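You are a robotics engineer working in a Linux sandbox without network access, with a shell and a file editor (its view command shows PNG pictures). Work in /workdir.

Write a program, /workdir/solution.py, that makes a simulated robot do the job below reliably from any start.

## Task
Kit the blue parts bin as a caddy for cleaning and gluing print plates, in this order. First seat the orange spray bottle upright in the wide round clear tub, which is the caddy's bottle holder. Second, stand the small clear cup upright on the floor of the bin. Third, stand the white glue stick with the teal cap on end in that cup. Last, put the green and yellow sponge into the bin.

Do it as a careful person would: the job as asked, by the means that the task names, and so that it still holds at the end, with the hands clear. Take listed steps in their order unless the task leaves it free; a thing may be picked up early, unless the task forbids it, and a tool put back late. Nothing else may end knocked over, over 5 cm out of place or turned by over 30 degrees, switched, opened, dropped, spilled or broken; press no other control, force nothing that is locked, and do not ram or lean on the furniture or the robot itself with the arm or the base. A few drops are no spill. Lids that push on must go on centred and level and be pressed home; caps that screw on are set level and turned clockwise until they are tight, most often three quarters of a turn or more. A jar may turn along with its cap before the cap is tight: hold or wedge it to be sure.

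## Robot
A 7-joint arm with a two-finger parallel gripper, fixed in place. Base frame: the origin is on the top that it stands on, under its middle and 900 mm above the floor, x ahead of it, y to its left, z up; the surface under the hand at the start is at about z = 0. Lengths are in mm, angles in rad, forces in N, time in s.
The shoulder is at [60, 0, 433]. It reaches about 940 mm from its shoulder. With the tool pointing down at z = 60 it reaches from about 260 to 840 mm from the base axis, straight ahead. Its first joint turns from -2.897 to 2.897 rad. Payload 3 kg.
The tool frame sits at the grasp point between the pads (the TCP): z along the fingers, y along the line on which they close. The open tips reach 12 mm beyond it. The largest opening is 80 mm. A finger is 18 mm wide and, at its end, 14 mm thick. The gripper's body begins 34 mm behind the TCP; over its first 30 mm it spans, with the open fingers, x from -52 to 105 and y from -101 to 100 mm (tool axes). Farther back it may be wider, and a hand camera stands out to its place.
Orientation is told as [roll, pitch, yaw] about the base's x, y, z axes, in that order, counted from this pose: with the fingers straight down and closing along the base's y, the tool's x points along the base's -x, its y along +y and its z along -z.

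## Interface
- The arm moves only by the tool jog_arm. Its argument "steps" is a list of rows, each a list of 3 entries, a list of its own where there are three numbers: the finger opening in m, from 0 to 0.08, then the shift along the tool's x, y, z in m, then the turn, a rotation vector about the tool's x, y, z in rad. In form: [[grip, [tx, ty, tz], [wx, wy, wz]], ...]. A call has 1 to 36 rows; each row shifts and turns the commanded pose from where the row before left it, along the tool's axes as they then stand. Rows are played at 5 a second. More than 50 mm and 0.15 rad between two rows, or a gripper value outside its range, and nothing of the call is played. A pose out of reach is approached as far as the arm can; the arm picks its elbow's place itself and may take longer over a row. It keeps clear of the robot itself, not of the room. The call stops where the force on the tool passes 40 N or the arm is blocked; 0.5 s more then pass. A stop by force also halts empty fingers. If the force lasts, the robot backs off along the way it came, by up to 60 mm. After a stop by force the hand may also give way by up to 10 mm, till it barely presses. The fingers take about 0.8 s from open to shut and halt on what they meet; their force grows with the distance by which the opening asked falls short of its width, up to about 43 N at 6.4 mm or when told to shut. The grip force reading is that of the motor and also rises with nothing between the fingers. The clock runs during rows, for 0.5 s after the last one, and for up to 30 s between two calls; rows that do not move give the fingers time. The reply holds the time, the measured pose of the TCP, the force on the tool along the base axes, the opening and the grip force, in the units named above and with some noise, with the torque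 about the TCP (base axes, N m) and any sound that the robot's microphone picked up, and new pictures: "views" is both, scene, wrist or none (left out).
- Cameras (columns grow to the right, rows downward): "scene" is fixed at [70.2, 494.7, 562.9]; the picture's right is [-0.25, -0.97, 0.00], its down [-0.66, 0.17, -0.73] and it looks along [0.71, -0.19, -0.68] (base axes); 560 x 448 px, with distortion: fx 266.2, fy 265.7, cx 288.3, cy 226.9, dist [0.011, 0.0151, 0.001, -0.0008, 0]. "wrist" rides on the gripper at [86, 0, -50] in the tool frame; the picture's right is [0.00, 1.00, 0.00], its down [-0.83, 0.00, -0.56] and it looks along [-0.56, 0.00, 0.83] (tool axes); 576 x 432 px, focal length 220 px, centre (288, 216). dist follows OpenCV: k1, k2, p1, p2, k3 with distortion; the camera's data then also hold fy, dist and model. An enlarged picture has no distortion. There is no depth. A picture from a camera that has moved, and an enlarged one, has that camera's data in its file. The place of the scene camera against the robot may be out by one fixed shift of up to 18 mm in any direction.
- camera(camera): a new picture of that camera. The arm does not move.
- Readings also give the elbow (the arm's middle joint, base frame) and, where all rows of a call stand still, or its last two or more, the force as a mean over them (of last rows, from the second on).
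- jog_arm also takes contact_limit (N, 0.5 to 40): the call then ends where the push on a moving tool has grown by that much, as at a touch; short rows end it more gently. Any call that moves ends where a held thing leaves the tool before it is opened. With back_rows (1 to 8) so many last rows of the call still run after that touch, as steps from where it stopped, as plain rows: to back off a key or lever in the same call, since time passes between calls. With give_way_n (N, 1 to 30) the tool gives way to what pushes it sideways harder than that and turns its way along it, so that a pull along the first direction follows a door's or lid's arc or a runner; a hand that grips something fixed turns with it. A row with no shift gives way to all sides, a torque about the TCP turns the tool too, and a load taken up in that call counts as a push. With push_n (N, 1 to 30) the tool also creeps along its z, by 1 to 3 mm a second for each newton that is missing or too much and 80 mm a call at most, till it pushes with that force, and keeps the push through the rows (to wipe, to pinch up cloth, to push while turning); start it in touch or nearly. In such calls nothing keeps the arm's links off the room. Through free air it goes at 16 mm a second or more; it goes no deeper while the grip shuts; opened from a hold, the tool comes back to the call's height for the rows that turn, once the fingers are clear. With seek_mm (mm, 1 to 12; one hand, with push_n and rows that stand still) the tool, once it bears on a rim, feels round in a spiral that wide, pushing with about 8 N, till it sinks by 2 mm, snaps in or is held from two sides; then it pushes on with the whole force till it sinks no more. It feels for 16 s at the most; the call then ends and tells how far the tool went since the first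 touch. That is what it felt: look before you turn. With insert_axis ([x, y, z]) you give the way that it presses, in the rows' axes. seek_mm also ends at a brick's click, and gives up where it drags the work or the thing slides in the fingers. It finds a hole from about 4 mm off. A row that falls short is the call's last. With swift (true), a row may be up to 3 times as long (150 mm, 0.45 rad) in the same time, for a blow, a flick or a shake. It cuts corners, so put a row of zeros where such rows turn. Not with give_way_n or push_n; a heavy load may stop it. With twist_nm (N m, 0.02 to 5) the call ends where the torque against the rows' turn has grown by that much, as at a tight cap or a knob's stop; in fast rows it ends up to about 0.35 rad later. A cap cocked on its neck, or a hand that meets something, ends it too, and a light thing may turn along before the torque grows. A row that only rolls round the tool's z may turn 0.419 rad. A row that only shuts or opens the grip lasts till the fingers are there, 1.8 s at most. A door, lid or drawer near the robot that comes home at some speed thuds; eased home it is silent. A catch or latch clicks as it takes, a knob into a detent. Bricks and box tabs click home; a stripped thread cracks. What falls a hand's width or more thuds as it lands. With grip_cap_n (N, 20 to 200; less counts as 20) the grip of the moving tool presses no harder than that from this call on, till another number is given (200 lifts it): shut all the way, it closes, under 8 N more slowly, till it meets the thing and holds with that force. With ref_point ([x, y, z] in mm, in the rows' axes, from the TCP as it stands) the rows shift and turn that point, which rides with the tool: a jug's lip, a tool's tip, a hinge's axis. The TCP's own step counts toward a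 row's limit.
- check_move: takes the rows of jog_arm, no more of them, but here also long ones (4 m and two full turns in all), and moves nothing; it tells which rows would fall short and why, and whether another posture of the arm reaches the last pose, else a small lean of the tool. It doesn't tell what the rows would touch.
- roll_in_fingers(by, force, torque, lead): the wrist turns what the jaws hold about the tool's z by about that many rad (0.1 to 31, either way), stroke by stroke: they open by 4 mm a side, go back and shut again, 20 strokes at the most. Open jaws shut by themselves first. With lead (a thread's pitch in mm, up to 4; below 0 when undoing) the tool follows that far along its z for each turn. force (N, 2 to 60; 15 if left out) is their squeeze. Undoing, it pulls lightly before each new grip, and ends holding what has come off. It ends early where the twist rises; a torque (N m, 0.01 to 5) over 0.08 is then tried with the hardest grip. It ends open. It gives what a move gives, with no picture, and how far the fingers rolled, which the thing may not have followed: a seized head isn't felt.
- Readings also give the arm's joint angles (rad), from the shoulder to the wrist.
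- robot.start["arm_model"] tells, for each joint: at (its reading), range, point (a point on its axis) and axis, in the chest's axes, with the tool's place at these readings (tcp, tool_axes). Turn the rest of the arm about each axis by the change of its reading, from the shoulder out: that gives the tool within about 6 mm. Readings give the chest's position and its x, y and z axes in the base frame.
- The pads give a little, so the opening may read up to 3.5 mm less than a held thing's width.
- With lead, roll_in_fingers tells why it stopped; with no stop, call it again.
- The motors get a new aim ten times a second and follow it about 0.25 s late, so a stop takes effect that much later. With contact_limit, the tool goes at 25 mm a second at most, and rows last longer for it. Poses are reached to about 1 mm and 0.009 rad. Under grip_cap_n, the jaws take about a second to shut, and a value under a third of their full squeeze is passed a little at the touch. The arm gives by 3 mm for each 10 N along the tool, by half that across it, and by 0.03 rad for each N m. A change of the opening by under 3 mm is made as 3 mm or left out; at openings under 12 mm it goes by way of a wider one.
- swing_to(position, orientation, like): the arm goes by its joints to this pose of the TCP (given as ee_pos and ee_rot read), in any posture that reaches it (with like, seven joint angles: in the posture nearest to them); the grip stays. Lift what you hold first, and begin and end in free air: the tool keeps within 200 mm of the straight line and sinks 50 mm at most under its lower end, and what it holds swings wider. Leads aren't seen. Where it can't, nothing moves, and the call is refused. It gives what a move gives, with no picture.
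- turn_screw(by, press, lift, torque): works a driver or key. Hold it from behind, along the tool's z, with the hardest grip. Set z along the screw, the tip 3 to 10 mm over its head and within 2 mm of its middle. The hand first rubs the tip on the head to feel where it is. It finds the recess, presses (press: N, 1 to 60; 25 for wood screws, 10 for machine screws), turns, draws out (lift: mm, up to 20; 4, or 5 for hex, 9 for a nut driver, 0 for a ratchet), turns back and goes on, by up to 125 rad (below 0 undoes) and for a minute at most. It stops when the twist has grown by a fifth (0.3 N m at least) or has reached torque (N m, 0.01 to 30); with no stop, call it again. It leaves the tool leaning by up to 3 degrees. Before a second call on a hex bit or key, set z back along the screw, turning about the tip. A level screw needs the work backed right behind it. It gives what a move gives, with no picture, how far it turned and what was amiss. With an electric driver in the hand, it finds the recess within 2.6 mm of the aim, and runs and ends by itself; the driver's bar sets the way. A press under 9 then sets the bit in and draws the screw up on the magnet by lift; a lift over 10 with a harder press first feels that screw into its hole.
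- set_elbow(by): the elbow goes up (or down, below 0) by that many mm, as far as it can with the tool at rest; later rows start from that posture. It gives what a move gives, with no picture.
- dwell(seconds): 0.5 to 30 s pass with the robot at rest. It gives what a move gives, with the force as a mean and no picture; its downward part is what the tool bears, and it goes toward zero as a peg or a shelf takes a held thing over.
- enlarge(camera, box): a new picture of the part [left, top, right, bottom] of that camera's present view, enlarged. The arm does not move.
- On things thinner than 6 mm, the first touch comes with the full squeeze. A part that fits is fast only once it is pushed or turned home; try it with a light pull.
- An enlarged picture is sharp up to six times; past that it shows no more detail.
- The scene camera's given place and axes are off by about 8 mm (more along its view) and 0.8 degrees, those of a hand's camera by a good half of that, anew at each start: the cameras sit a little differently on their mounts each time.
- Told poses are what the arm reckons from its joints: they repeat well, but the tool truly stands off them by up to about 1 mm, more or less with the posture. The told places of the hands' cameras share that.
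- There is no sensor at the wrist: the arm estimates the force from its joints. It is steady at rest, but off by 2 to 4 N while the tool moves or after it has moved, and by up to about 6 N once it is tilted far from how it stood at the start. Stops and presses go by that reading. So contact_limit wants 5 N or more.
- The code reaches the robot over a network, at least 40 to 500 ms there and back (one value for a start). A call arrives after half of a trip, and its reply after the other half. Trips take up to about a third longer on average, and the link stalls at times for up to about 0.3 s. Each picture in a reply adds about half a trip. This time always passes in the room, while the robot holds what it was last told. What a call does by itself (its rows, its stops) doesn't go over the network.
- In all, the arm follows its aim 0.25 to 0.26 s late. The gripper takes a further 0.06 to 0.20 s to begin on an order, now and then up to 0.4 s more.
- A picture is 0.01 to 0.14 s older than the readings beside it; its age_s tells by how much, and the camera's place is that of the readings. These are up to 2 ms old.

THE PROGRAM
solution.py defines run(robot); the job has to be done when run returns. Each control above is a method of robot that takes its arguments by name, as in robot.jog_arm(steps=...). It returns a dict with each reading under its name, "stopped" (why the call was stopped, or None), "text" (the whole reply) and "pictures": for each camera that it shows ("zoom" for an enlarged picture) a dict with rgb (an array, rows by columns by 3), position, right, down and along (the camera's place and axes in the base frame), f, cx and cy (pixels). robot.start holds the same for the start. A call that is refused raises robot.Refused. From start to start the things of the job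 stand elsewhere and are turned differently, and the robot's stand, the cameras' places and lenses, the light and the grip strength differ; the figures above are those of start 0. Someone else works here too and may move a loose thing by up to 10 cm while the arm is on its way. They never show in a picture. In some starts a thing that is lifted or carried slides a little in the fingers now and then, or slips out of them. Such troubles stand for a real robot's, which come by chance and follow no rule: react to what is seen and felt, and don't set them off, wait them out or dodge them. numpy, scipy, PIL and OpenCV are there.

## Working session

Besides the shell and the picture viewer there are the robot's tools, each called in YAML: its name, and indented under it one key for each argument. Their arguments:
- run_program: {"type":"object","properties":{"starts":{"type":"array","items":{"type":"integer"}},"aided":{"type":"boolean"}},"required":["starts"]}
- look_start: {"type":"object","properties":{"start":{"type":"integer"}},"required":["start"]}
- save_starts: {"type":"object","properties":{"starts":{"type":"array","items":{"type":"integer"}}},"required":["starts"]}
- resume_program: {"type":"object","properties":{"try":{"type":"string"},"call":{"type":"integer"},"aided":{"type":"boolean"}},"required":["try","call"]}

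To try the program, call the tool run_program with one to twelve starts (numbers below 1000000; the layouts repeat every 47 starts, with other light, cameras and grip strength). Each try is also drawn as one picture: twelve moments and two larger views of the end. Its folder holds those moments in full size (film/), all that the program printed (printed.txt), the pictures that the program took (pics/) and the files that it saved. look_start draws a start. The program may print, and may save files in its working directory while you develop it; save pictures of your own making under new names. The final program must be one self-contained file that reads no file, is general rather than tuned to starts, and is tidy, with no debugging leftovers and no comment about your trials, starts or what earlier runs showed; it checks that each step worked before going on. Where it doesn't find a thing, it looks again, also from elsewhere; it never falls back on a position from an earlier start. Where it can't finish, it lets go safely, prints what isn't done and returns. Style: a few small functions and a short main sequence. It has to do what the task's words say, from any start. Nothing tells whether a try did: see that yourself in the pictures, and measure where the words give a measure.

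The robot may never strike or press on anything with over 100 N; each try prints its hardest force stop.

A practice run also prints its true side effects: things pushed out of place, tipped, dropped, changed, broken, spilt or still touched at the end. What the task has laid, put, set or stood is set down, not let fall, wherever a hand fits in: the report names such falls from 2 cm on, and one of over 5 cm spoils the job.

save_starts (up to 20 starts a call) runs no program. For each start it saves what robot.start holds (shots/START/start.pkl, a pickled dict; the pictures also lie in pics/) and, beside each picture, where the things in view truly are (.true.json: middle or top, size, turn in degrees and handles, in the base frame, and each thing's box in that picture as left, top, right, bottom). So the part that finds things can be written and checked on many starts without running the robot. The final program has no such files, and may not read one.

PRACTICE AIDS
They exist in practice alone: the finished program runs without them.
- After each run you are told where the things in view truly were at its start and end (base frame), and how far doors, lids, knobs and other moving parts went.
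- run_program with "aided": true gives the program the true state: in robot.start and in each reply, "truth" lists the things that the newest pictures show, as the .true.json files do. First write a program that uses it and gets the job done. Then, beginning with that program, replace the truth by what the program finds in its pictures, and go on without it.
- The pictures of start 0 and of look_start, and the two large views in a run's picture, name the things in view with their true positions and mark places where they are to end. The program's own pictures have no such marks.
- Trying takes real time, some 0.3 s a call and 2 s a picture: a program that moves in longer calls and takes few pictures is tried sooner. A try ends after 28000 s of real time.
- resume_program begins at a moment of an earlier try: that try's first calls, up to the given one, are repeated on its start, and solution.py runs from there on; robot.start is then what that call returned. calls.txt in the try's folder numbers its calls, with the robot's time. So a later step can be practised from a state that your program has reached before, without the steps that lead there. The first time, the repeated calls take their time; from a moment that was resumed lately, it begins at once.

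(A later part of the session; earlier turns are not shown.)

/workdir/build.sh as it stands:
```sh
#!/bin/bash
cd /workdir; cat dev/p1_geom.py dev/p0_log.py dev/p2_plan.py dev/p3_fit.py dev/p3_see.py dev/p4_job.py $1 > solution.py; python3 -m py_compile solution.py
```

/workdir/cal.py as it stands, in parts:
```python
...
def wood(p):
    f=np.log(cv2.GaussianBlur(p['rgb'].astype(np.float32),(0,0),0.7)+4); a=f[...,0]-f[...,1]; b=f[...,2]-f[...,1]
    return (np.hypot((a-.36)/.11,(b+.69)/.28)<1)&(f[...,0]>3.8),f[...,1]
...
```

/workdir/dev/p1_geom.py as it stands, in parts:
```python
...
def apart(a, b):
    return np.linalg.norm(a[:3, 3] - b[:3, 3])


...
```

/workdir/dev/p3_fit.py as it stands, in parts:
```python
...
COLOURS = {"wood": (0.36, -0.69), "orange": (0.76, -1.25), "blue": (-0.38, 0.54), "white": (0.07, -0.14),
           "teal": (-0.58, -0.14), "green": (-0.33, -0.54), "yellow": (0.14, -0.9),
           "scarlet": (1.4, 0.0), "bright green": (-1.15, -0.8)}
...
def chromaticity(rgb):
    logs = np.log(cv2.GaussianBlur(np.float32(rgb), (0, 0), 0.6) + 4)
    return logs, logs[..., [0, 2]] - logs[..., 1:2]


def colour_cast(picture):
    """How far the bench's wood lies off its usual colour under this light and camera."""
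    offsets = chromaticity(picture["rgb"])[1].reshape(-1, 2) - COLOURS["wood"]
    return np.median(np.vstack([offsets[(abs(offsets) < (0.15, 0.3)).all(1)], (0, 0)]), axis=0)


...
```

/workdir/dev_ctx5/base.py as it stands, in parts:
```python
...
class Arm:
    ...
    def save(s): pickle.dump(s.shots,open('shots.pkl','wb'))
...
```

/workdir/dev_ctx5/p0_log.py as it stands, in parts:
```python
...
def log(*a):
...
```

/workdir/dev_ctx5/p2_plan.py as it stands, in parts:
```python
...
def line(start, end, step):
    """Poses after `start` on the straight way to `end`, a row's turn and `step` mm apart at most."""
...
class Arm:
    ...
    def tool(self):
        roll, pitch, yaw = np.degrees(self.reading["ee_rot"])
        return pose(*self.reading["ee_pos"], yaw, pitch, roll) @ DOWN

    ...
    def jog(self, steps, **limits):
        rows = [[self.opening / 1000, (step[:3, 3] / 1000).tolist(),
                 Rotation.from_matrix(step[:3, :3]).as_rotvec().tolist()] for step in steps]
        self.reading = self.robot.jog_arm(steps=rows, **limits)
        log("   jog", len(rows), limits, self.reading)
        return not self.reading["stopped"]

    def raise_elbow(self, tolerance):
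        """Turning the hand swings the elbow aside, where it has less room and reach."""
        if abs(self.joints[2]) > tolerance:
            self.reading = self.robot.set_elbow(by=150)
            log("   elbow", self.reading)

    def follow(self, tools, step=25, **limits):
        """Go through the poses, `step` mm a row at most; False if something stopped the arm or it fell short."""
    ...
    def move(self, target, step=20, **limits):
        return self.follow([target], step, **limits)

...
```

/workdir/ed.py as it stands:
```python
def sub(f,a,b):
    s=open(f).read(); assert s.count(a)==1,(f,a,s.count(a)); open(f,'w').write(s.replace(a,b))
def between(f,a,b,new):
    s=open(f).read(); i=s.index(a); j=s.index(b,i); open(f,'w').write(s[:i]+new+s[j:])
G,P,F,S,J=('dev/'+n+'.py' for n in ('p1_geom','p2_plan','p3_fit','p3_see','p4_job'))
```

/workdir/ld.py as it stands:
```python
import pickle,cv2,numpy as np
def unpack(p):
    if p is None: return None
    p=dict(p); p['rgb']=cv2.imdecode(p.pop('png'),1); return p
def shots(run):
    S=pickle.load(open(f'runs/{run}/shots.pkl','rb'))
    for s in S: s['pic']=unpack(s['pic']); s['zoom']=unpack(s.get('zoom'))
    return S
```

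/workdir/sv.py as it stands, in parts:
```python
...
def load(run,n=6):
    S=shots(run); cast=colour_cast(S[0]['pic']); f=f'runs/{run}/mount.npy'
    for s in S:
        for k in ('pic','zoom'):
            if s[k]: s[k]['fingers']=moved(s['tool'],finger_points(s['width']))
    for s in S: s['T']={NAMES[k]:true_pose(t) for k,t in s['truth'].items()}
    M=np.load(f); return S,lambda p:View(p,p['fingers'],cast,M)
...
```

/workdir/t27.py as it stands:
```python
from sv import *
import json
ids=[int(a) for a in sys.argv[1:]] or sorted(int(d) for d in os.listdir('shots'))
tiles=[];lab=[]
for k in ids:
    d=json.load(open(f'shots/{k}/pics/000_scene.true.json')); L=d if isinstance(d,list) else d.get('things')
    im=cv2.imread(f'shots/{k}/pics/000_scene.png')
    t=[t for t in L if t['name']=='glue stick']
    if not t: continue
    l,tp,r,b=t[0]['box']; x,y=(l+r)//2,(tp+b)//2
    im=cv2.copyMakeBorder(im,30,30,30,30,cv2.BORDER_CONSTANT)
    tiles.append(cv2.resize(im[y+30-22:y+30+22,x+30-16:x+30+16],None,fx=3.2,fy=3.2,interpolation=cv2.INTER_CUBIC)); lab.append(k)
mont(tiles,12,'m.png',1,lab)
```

View /workdir/runs/022_start39/film.png

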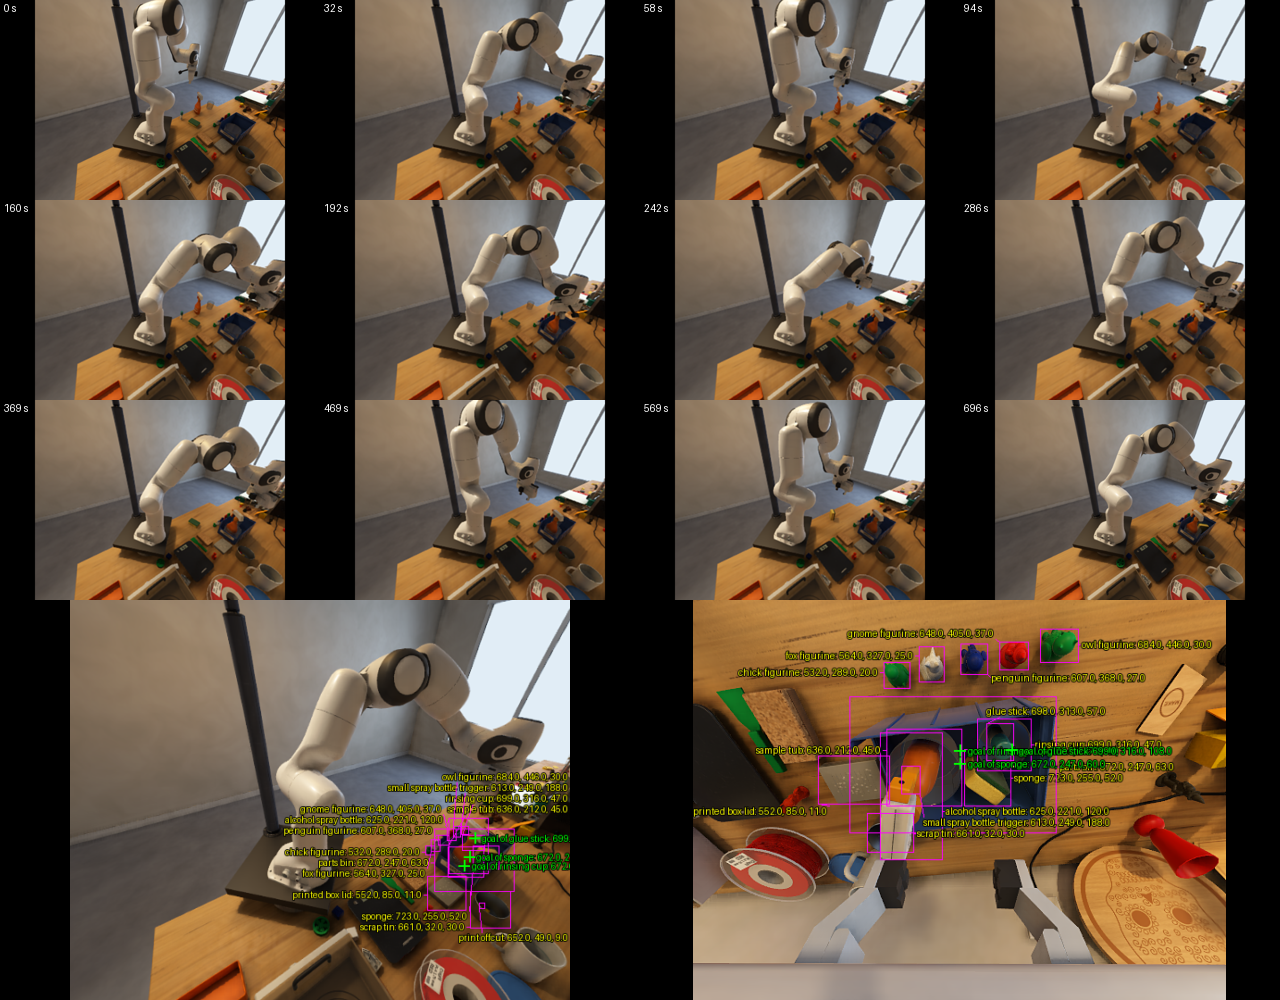

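```bash
cd /workdir && awk '/^plan sponge/{f=1} f' runs/022_start39/log.txt | grep -E -B1 -A3 "grip_cap_n|SLID" | sed -E 's/ r=\[[^]]*\]//; s/ q=\[[^]]*\]//' | cut -c1-260 | head -70; echo; grep -h "GRIP sponge" runs/02[12]*/log.txt runs/018*/log.txt | tr '\n' ';'
```

```text
   jog 5 {'contact_limit': 9} t=389.9 p=[373.4, 257.4, 22.1] F=[0.0, 0.5, 0.8] w=70.3 ff=0.0
   jog 1 {'grip_cap_n': 200} t=391.2 p=[373.6, 257.1, 23.1] F=[1.2, 0.5, 1.8] w=33.8 ff=8.3 STOP stopped in row 1: the held thing left the tool; the commanded pose is now the measured one
   jog 2 {} t=392.5 p=[373.7, 257.1, 23.2] F=[0.9, 0.6, 1.3] w=42.0 ff=5.2 STOP stopped in row 2: the held thing left the tool; the commanded pose is now the measured one
GRIP sponge 42.0 5.2
see #41 sag sponge 0.32 [348.6, 273.5, 17.2] rpy[-0.1, 0.1, 146.8] err [1.6, -1.5, 0.2] yaw 5.0 -1.0
   jog 4 {} t=393.8 p=[373.2, 257.3, 39.4] F=[-1.9, 1.0, -0.4] w=41.9 ff=5.9 STOP stopped in row 3: the held thing left the tool; the commanded pose is now the measured one
SLID sponge
   jog 6 {'contact_limit': 8} t=395.9 p=[374.5, 257.1, 18.4] F=[-0.4, 1.4, 4.2] w=41.5 ff=6.6 STOP stopped in row 6: the force on the tool changed by as much as was asked; the commanded pose now lies on the row's line, as far along as the tool got
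   jog 1 {'grip_cap_n': 200} t=397.1 p=[373.2, 257.5, 17.3] F=[0.0, 0.5, 1.4] w=79.4 ff=0.0
   jog 2 {} t=398.1 p=[373.2, 257.5, 17.4] F=[0.0, 0.5, 1.4] w=79.4 ff=0.1
   jog 6 {} t=400.0 p=[372.2, 257.4, 62.8] F=[-0.7, 0.0, -0.1] w=79.4 ff=0.1
   jog 27 {} t=406.0 p=[384.3, 292.6, 299.5] F=[0.1, -0.4, -0.7] w=79.4 ff=0.1
--
   jog 5 {'contact_limit': 9} t=452.4 p=[372.2, 257.2, 23.5] F=[-2.1, 1.5, 0.9] w=69.5 ff=0.1
   jog 1 {'grip_cap_n': 200} t=454.3 p=[372.5, 257.1, 23.3] F=[-1.9, 1.7, 1.2] w=42.1 ff=5.7 STOP stopped in row 1: the held thing left the tool; the commanded pose is now the measured one
   jog 2 {} t=455.3 p=[372.6, 257.0, 23.8] F=[-1.9, 1.8, 0.8] w=42.0 ff=5.3 STOP stopped in row 2: the held thing left the tool; the commanded pose is now the measured one
GRIP sponge 42.0 5.3
see #47 sag sponge 0.31 [347.7, 273.8, 19.5] rpy[-0.2, -0.3, 146.1] err [1.7, -1.2, 3.5] yaw 4.8 -2.5
   jog 4 {} t=456.5 p=[372.3, 256.8, 38.3] F=[-1.5, 2.6, -1.0] w=41.9 ff=5.7 STOP stopped in row 3: the held thing left the tool; the commanded pose is now the measured one
SLID sponge
   jog 6 {'contact_limit': 8} t=458.4 p=[372.7, 256.9, 20.8] F=[1.3, 1.3, 3.2] w=41.4 ff=6.6 STOP stopped in row 6: the force on the tool changed by as much as was asked; the commanded pose now lies on the row's line, as far along as the tool got
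   jog 1 {'grip_cap_n': 200} t=459.7 p=[372.1, 256.2, 20.4] F=[-0.2, 1.4, 0.8] w=80.0 ff=0.0
   jog 2 {} t=460.7 p=[372.2, 256.3, 20.4] F=[-0.2, 1.4, 0.8] w=80.0 ff=0.0
   jog 6 {} t=462.5 p=[372.6, 256.5, 65.0] F=[-0.1, -0.2, 1.1] w=80.0 ff=0.1
   jog 28 {} t=468.8 p=[381.3, 293.1, 300.2] F=[-0.9, 2.6, -1.0] w=80.0 ff=0.0
--
   jog 5 {'contact_limit': 9} t=516.2 p=[371.3, 255.9, 24.4] F=[-1.5, 3.7, -1.2] w=70.0 ff=0.0
   jog 1 {'grip_cap_n': 200} t=517.4 p=[371.8, 255.8, 24.2] F=[-1.6, 3.9, 0.9] w=39.7 ff=6.6 STOP stopped in row 1: the held thing left the tool; the commanded pose is now the measured one
   jog 2 {} t=518.5 p=[371.8, 255.7, 24.5] F=[-2.0, 4.0, 0.3] w=39.6 ff=5.9
GRIP sponge 39.6 5.9
see #53 sag sponge 0.34 [346.9, 272.3, 16.7] rpy[-0.0, 0.5, 146.3] err [1.9, -1.7, 0.7] yaw 5.9 0.5
--
   jog 6 {'contact_limit': 8} t=538.6 p=[337.2, 355.5, 75.5] F=[2.0, 2.5, 3.4] w=39.5 ff=5.9
   jog 1 {'grip_cap_n': 200} t=539.9 p=[336.8, 355.8, 74.1] F=[1.7, 2.9, 0.7] w=79.4 ff=0.1
   jog 2 {} t=540.9 p=[336.9, 355.9, 74.2] F=[1.8, 2.8, 0.6] w=79.4 ff=0.1
   jog 6 {} t=542.7 p=[380.4, 366.1, 82.5] F=[2.3, 4.4, 0.1] w=79.4 ff=0.1
   jog 32 {} t=549.8 p=[301.8, 368.8, 301.0] F=[-0.1, 1.5, -1.0] w=79.4 ff=0.1
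--
   jog 5 {'contact_limit': 9} t=590.0 p=[322.8, 368.1, 86.6] F=[-1.1, 0.2, 1.0] w=60.5 ff=0.1
   jog 1 {'grip_cap_n': 200} t=591.9 p=[323.6, 368.7, 86.8] F=[-0.2, 0.0, 1.1] w=19.0 ff=6.3 STOP stopped in row 1: the held thing left the tool; the commanded pose is now the measured one
   jog 2 {} t=593.0 p=[323.6, 368.7, 86.8] F=[-0.2, 0.1, 1.0] w=16.8 ff=7.6 STOP stopped in row 2: the held thing left the tool; the commanded pose is now the measured one
GRIP sponge 16.8 7.6
see #60 sag sponge 0.37 [328.4, 352.2, 45.9] rpy[-39.8, 89.6, -24.2] err [0.5, 1.2, -1.1] yaw 30.1 2.0
   jog 4 {} t=594.5 p=[323.5, 368.8, 109.3] F=[-1.8, -0.6, -1.5] w=19.1 ff=5.9 STOP stopped in row 4: the held thing left the tool; the commanded pose is now the measured one
SLID sponge
   jog 6 {'contact_limit': 8} t=595.2 p=[323.3, 368.6, 102.9] F=[-1.6, 1.7, -2.1] w=18.2 ff=6.2 STOP stopped in row 2: the held thing left the tool; the commanded pose is now the measured one
   jog 1 {'grip_cap_n': 200} t=596.2 p=[323.4, 368.9, 103.0] F=[-1.8, 1.8, -1.7] w=46.3 ff=0.0
   jog 2 {} t=597.2 p=[323.4, 368.8, 103.0] F=[-1.8, 1.8, -1.6] w=46.3 ff=0.0
   jog 6 {} t=599.1 p=[323.9, 368.6, 148.2] F=[-2.3, 2.0, -1.4] w=46.3 ff=0.0
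   jog 32 {} t=606.1 p=[357.8, 376.7, 299.3] F=[-0.4, 1.2, -0.1] w=46.3 ff=0.0
--
   jog 5 {'contact_limit': 9} t=649.3 p=[323.2, 370.7, 86.2] F=[0.4, 1.9, 0.9] w=60.2 ff=0.0
   jog 1 {'grip_cap_n': 200} t=650.5 p=[323.1, 370.8, 86.2] F=[0.5, 2.1, 1.3] w=16.7 ff=7.7 STOP stopped in row 1: the held thing left the tool; the commanded pose is now the measured one
   jog 2 {} t=651.5 p=[323.1, 370.8, 86.2] F=[0.5, 2.1, 1.4] w=16.6 ff=7.6
GRIP sponge 16.6 7.6
see #66 sag sponge 0.37 [328.4, 354.8, 46.6] rpy[123.7, 89.8, 142.3] err [-0.6, 0.8, -0.3] yaw 37.0 0.5
--
   jog 6 {'contact_limit': 8} t=668.2 p=[706.6, 254.9, 103.5] F=[0.2, 2.2, -0.9] w=16.6 ff=7.1
   jog 1 {'grip_cap_n': 200} t=669.3 p=[706.5, 254.8, 103.5] F=[0.1, 2.2, -0.8] w=45.6 ff=0.0
   jog 2 {} t=670.3 p=[706.5, 254.8, 103.5] F=[0.1, 2.2, -0.8] w=45.6 ff=0.1
   jog 6 {} t=672.1 p=[706.4, 255.6, 147.9] F=[-0.3, 1.0, -0.5] w=45.6 ff=0.1
   jog 9 {} t=674.5 p=[710.3, 252.1, 300.2] F=[-0.8, 1.8, 1.4] w=45.6 ff=0.0

GRIP sponge 42.1 5.9;GRIP sponge 19.1 5.5;GRIP sponge 41.4 5.9;GRIP sponge 18.6 6.2;GRIP sponge 41.3 6.1;GRIP sponge 18.7 5.9;GRIP sponge 41.6 5.5;GRIP sponge 18.6 5.5;GRIP sponge 41.7 5.8;GRIP sponge 19.4 5.4;GRIP sponge 41.1 6.2;GRIP sponge 17.9 5.8;GRIP sponge 41.7 5.8;GRIP sponge 18.7 5.6;GRIP sponge 42.0 5.2;GRIP sponge 42.0 5.3;GRIP sponge 39.6 5.9;GRIP sponge 16.8 7.6;GRIP sponge 16.6 7.6;GRIP sponge 41.2 5.8;GRIP sponge 17.9 6.4;GRIP sponge 41.4 6.2;GRIP sponge 18.9 5.8;GRIP sponge 41.8 5.4;GRIP sponge 17.9 6.0;GRIP sponge 42.2 5.4;GRIP sponge 19.2 5.4;GRIP sponge 41.9 5.6;GRIP sponge 18.8 6.1;GRIP sponge 41.9 5.8;GRIP sponge 18.9 6.4;GRIP sponge 41.8 5.9;GRIP sponge 18.7 6.6;GRIP sponge 41.4 6.3;GRIP sponge 18.9 6.3;GRIP sponge 41.3 5.9;GRIP sponge 19.1 5.5;
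```

```bash
cd /workdir && grep -h "left the tool" runs/0*/log.txt | sed -E 's/ r=\[[^]]*\]//; s/ q=\[[^]]*\]//; s/; the commanded.*//' | awk '{print}' | grep -v grip_cap_n | cut -c1-170 | tail -40; python - <<'E'
from ed import *
between(P,'    def follow(','    def move(','''    def follow(self, tools, step=25, **limits):
        """Go through the poses, `step` mm a row at most; False if something stopped the arm or it fell short."""
        path = np.vstack([line(start, end, step) for start, end in zip([self.tool, *tools], tools)])
        for _ in range(16):
            leg = np.vstack([self.tool[None], line(self.tool, path[0], step), path[1:32]])
            if len(leg) > 37:
                break
            if self.jog(np.linalg.inv(leg[:-1]) @ leg[1:], **limits):
                if len(path) <= 32:
                    if apart(self.tool, path[-1]) >= 8: log("   SHORT", round(apart(self.tool, path[-1]), 1))
                    return apart(self.tool, path[-1]) < 8
                path = path[32:]
                self.raise_elbow(0.3)
            elif self.holding and "left the tool" in self.reading["stopped"]:       # a soft thing only gave way
                path = path[(abs(path[:32] - self.tool) @ (100, 100, 100, 1)).sum(1).argmin():]
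            else:
                break
        return False

''')
E
./build.sh
```

```text
   jog 36 {} t=52.6 p=[276.8, 180.4, 243.3] F=[-1.6, -2.3, 0.6] w=0.0 ff=23.2 STOP stopped in row 1: the held thing left the tool
   jog 34 {} t=100.7 p=[453.7, 506.0, 317.5] F=[0.3, -1.3, -0.6] w=0.0 ff=23.5 STOP stopped in row 9: the held thing left the tool
   jog 36 {} t=155.5 p=[695.2, 21.7, 221.3] F=[1.3, -1.6, -0.8] w=0.0 ff=20.9 STOP stopped in row 5: the held thing left the tool
   jog 36 {} t=280.8 p=[310.5, -451.8, 356.5] F=[0.8, -1.0, 0.4] w=0.0 ff=4.9 STOP stopped in row 32: the held thing left the tool
   jog 4 {} t=205.7 p=[508.0, 385.0, 126.3] F=[0.1, 0.2, -2.3] w=9.9 ff=0.1 STOP stopped in row 4: the held thing left the tool
   jog 36 {} t=112.0 p=[683.8, 38.1, 335.4] F=[0.1, -2.8, 0.0] w=0.0 ff=12.4 STOP stopped in row 10: the held thing left the tool
   jog 36 {} t=432.6 p=[373.9, 280.0, 182.2] F=[-2.7, -1.8, 2.3] w=4.3 ff=0.0 STOP stopped in row 8: the held thing left the tool
   jog 32 {} t=287.2 p=[432.4, 326.2, 145.7] F=[-0.6, -1.7, 2.0] w=4.6 ff=0.1 STOP stopped in row 20: the held thing left the tool
   jog 4 {} t=407.5 p=[389.7, 218.2, 113.1] F=[-0.2, 0.7, -2.2] w=7.0 ff=0.1 STOP stopped in row 4: the held thing left the tool
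   jog 32 {} t=535.4 p=[397.2, 346.0, 106.0] F=[2.5, -0.5, 0.6] w=3.0 ff=0.1 STOP stopped in row 10: the held thing left the tool
   jog 4 {} t=660.5 p=[394.2, 351.9, 44.4] F=[3.0, 0.3, -0.9] w=0.0 ff=6.5 STOP stopped in row 4: the held thing left the tool
   jog 4 {} t=307.9 p=[335.8, 223.4, 113.1] F=[-1.1, -1.9, -0.2] w=0.0 ff=16.4 STOP stopped in row 4: the held thing left the tool
   jog 2 {} t=477.5 p=[470.7, 180.3, 23.8] F=[-0.5, -0.6, -0.2] w=41.6 ff=5.5 STOP stopped in row 2: the held thing left the tool
   jog 2 {} t=392.5 p=[373.7, 257.1, 23.2] F=[0.9, 0.6, 1.3] w=42.0 ff=5.2 STOP stopped in row 2: the held thing left the tool
   jog 4 {} t=393.8 p=[373.2, 257.3, 39.4] F=[-1.9, 1.0, -0.4] w=41.9 ff=5.9 STOP stopped in row 3: the held thing left the tool
   jog 2 {} t=455.3 p=[372.6, 257.0, 23.8] F=[-1.9, 1.8, 0.8] w=42.0 ff=5.3 STOP stopped in row 2: the held thing left the tool
   jog 4 {} t=456.5 p=[372.3, 256.8, 38.3] F=[-1.5, 2.6, -1.0] w=41.9 ff=5.7 STOP stopped in row 3: the held thing left the tool
   jog 2 {} t=593.0 p=[323.6, 368.7, 86.8] F=[-0.2, 0.1, 1.0] w=16.8 ff=7.6 STOP stopped in row 2: the held thing left the tool
   jog 4 {} t=594.5 p=[323.5, 368.8, 109.3] F=[-1.8, -0.6, -1.5] w=19.1 ff=5.9 STOP stopped in row 4: the held thing left the tool
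   jog 6 {'contact_limit': 8} t=595.2 p=[323.3, 368.6, 102.9] F=[-1.6, 1.7, -2.1] w=18.2 ff=6.2 STOP stopped in row 2: the held thing left the tool
```

save_starts:
  starts: [100,101,102,103,104,105,106,107,108,109,110,111,112,113,114,115,116,117,118,119]

```text
shots/100: start.pkl, pics/000_scene.true.json, pics/000_wrist.true.json
shots/101: start.pkl, pics/000_scene.true.json, pics/000_wrist.true.json
shots/102: start.pkl, pics/000_scene.true.json, pics/000_wrist.true.json
shots/103: start.pkl, pics/000_scene.true.json, pics/000_wrist.true.json
shots/104: start.pkl, pics/000_scene.true.json, pics/000_wrist.true.json
shots/105: start.pkl, pics/000_scene.true.json, pics/000_wrist.true.json
shots/106: start.pkl, pics/000_scene.true.json, pics/000_wrist.true.json
shots/107: start.pkl, pics/000_scene.true.json, pics/000_wrist.true.json
shots/108: start.pkl, pics/000_scene.true.json, pics/000_wrist.true.json
shots/109: start.pkl, pics/000_scene.true.json, pics/000_wrist.true.json
shots/110: start.pkl, pics/000_scene.true.json, pics/000_wrist.true.json
shots/111: start.pkl, pics/000_scene.true.json, pics/000_wrist.true.json
shots/112: start.pkl, pics/000_scene.true.json, pics/000_wrist.true.json
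shots/113: start.pkl, pics/000_scene.true.json, pics/000_wrist.true.json
shots/114: start.pkl, pics/000_scene.true.json, pics/000_wrist.true.json
shots/115: start.pkl, pics/000_scene.true.json, pics/000_wrist.true.json
shots/116: start.pkl, pics/000_scene.true.json, pics/000_wrist.true.json
shots/117: start.pkl, pics/000_scene.true.json, pics/000_wrist.true.json
shots/118: start.pkl, pics/000_scene.true.json, pics/000_wrist.true.json
shots/119: start.pkl, pics/000_scene.true.json, pics/000_wrist.true.json
```

save_starts:
  starts: [120,121,122,123,124,125,126,127,128,129,130,131,132,133,134,135,136,137,138,139]

```text
shots/120: start.pkl, pics/000_scene.true.json, pics/000_wrist.true.json
shots/121: start.pkl, pics/000_scene.true.json, pics/000_wrist.true.json
shots/122: start.pkl, pics/000_scene.true.json, pics/000_wrist.true.json
shots/123: start.pkl, pics/000_scene.true.json, pics/000_wrist.true.json
shots/124: start.pkl, pics/000_scene.true.json, pics/000_wrist.true.json
shots/125: start.pkl, pics/000_scene.true.json, pics/000_wrist.true.json
shots/126: start.pkl, pics/000_scene.true.json, pics/000_wrist.true.json
shots/127: start.pkl, pics/000_scene.true.json, pics/000_wrist.true.json
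shots/128: start.pkl, pics/000_scene.true.json, pics/000_wrist.true.json
shots/129: start.pkl, pics/000_scene.true.json, pics/000_wrist.true.json
shots/130: start.pkl, pics/000_scene.true.json, pics/000_wrist.true.json
shots/131: start.pkl, pics/000_scene.true.json, pics/000_wrist.true.json
shots/132: start.pkl, pics/000_scene.true.json, pics/000_wrist.true.json
shots/133: start.pkl, pics/000_scene.true.json, pics/000_wrist.true.json
shots/134: start.pkl, pics/000_scene.true.json, pics/000_wrist.true.json
shots/135: start.pkl, pics/000_scene.true.json, pics/000_wrist.true.json
shots/136: start.pkl, pics/000_scene.true.json, pics/000_wrist.true.json
shots/137: start.pkl, pics/000_scene.true.json, pics/000_wrist.true.json
shots/138: start.pkl, pics/000_scene.true.json, pics/000_wrist.true.json
shots/139: start.pkl, pics/000_scene.true.json, pics/000_wrist.true.json
```

save_starts:
  starts: [140,141,142,143,144,145,146,147,148,149,150,151,152,153,154,155,156,157,158,159]

```text
shots/140: start.pkl, pics/000_scene.true.json, pics/000_wrist.true.json
shots/141: start.pkl, pics/000_scene.true.json, pics/000_wrist.true.json
shots/142: start.pkl, pics/000_scene.true.json, pics/000_wrist.true.json
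shots/143: start.pkl, pics/000_scene.true.json, pics/000_wrist.true.json
shots/144: start.pkl, pics/000_scene.true.json, pics/000_wrist.true.json
shots/145: start.pkl, pics/000_scene.true.json, pics/000_wrist.true.json
shots/146: start.pkl, pics/000_scene.true.json, pics/000_wrist.true.json
shots/147: start.pkl, pics/000_scene.true.json, pics/000_wrist.true.json
shots/148: start.pkl, pics/000_scene.true.json, pics/000_wrist.true.json
shots/149: start.pkl, pics/000_scene.true.json, pics/000_wrist.true.json
shots/150: start.pkl, pics/000_scene.true.json, pics/000_wrist.true.json
shots/151: start.pkl, pics/000_scene.true.json, pics/000_wrist.true.json
shots/152: start.pkl, pics/000_scene.true.json, pics/000_wrist.true.json
shots/153: start.pkl, pics/000_scene.true.json, pics/000_wrist.true.json
shots/154: start.pkl, pics/000_scene.true.json, pics/000_wrist.true.json
shots/155: start.pkl, pics/000_scene.true.json, pics/000_wrist.true.json
shots/156: start.pkl, pics/000_scene.true.json, pics/000_wrist.true.json
shots/157: start.pkl, pics/000_scene.true.json, pics/000_wrist.true.json
shots/158: start.pkl, pics/000_scene.true.json, pics/000_wrist.true.json
shots/159: start.pkl, pics/000_scene.true.json, pics/000_wrist.true.json
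```

save_starts:
  starts: [160,161,162,163,164,165,166,167,168,169,170,171,172,173,174,175,176,177,178,179]

```text
shots/160: start.pkl, pics/000_scene.true.json, pics/000_wrist.true.json
shots/161: start.pkl, pics/000_scene.true.json, pics/000_wrist.true.json
shots/162: start.pkl, pics/000_scene.true.json, pics/000_wrist.true.json
shots/163: start.pkl, pics/000_scene.true.json, pics/000_wrist.true.json
shots/164: start.pkl, pics/000_scene.true.json, pics/000_wrist.true.json
shots/165: start.pkl, pics/000_scene.true.json, pics/000_wrist.true.json
shots/166: start.pkl, pics/000_scene.true.json, pics/000_wrist.true.json
shots/167: start.pkl, pics/000_scene.true.json, pics/000_wrist.true.json
shots/168: start.pkl, pics/000_scene.true.json, pics/000_wrist.true.json
shots/169: start.pkl, pics/000_scene.true.json, pics/000_wrist.true.json
shots/170: start.pkl, pics/000_scene.true.json, pics/000_wrist.true.json
shots/171: start.pkl, pics/000_scene.true.json, pics/000_wrist.true.json
shots/172: start.pkl, pics/000_scene.true.json, pics/000_wrist.true.json
shots/173: start.pkl, pics/000_scene.true.json, pics/000_wrist.true.json
shots/174: start.pkl, pics/000_scene.true.json, pics/000_wrist.true.json
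shots/175: start.pkl, pics/000_scene.true.json, pics/000_wrist.true.json
shots/176: start.pkl, pics/000_scene.true.json, pics/000_wrist.true.json
shots/177: start.pkl, pics/000_scene.true.json, pics/000_wrist.true.json
shots/178: start.pkl, pics/000_scene.true.json, pics/000_wrist.true.json
shots/179: start.pkl, pics/000_scene.true.json, pics/000_wrist.true.json
```

save_starts:
  starts: [180,181,182,183,184,185,186,187,188,189,190,191,192,193,194,195,196,197,198,199]

```text
shots/180: start.pkl, pics/000_scene.true.json, pics/000_wrist.true.json
shots/181: start.pkl, pics/000_scene.true.json, pics/000_wrist.true.json
shots/182: start.pkl, pics/000_scene.true.json, pics/000_wrist.true.json
shots/183: start.pkl, pics/000_scene.true.json, pics/000_wrist.true.json
shots/184: start.pkl, pics/000_scene.true.json, pics/000_wrist.true.json
shots/185: start.pkl, pics/000_scene.true.json, pics/000_wrist.true.json
shots/186: start.pkl, pics/000_scene.true.json, pics/000_wrist.true.json
shots/187: start.pkl, pics/000_scene.true.json, pics/000_wrist.true.json
shots/188: start.pkl, pics/000_scene.true.json, pics/000_wrist.true.json
shots/189: start.pkl, pics/000_scene.true.json, pics/000_wrist.true.json
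shots/190: start.pkl, pics/000_scene.true.json, pics/000_wrist.true.json
shots/191: start.pkl, pics/000_scene.true.json, pics/000_wrist.true.json
shots/192: start.pkl, pics/000_scene.true.json, pics/000_wrist.true.json
shots/193: start.pkl, pics/000_scene.true.json, pics/000_wrist.true.json
shots/194: start.pkl, pics/000_scene.true.json, pics/000_wrist.true.json
shots/195: start.pkl, pics/000_scene.true.json, pics/000_wrist.true.json
shots/196: start.pkl, pics/000_scene.true.json, pics/000_wrist.true.json
shots/197: start.pkl, pics/000_scene.true.json, pics/000_wrist.true.json
shots/198: start.pkl, pics/000_scene.true.json, pics/000_wrist.true.json
shots/199: start.pkl, pics/000_scene.true.json, pics/000_wrist.true.json
```

```bash
cd /workdir && ls shots | wc -l && cat > t32.py <<'E'
from sv import *
import json
R=[]
for k in sorted(int(d) for d in os.listdir('shots')):
    st=pickle.load(open(f'shots/{k}/start.pkl','rb')); w=st['pictures']['wrist']; rgb=w['rgb']
    cast=colour_cast(w); lg,ch=chromaticity(rgb); wood=(abs(ch-cast-COLOURS['wood'])<(0.11,0.26)).all(2)
    g=np.float32(rgb[...,1]); fine=abs(g-cv2.GaussianBlur(g,(0,0),1)); coarse=abs(cv2.GaussianBlur(g,(0,0),1)-cv2.GaussianBlur(g,(0,0),2.5))
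    strong=coarse>np.percentile(coarse,97); sharp=fine[strong].mean()/coarse[strong].mean()
    noise=np.percentile(cv2.blur(fine,(9,9)),10)
    R.append((k,wood.mean(),np.median(rgb[...,0][wood]) if wood.any() else 0,cast[0],cast[1],sharp,noise,(rgb[...,0]>=253).mean()))
R=np.array(R); np.save('light.npy',R)
for j,n in enumerate(['wood share','red level','cast r','cast b','sharp','noise','clipped'],1):
    o=R[:,j].argsort(); old=R[R[:,0]<47,j]
    print(f"{n:10s} old {old.min():.2f}..{old.max():.2f} low",[(int(R[i,0]),round(R[i,j],2).item()) for i in o[:5]],'high',[(int(R[i,0]),round(R[i,j],2).item()) for i in o[::-1][:5]])
E
python t32.py; python t27.py $(seq 100 199) 
```

```text
147
wood share old 0.16..0.40 low [(189, 0.15), (1, 0.16), (30, 0.16), (129, 0.17), (138, 0.17)] high [(45, 0.4), (27, 0.39), (142, 0.39), (141, 0.38), (173, 0.37)]
red level  old 116.00..184.00 low [(8, 116.0), (164, 117.0), (145, 121.0), (177, 125.0), (185, 129.0)] high [(163, 210.0), (162, 204.0), (160, 200.0), (172, 190.0), (134, 187.0)]
cast r     old -0.07..0.09 low [(118, -0.09), (16, -0.07), (37, -0.06), (141, -0.05), (17, -0.04)] high [(106, 0.1), (15, 0.09), (194, 0.08), (122, 0.07), (196, 0.07)]
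cast b     old -0.11..0.12 low [(196, -0.12), (20, -0.11), (195, -0.09), (133, -0.08), (177, -0.07)] high [(139, 0.13), (182, 0.13), (172, 0.12), (17, 0.12), (184, 0.11)]
sharp      old 0.41..0.78 low [(37, 0.41), (175, 0.42), (126, 0.43), (41, 0.43), (193, 0.43)] high [(136, 0.83), (6, 0.78), (7, 0.78), (157, 0.77), (100, 0.77)]
noise      old 0.39..1.27 low [(44, 0.39), (159, 0.4), (140, 0.41), (113, 0.42), (150, 0.42)] high [(164, 1.35), (187, 1.35), (136, 1.3), (157, 1.28), (22, 1.27)]
clipped    old 0.00..0.03 low [(0, 0.0), (13, 0.0), (15, 0.0), (8, 0.0), (12, 0.0)] high [(160, 0.18), (163, 0.09), (29, 0.03), (139, 0.03), (19, 0.03)]
```

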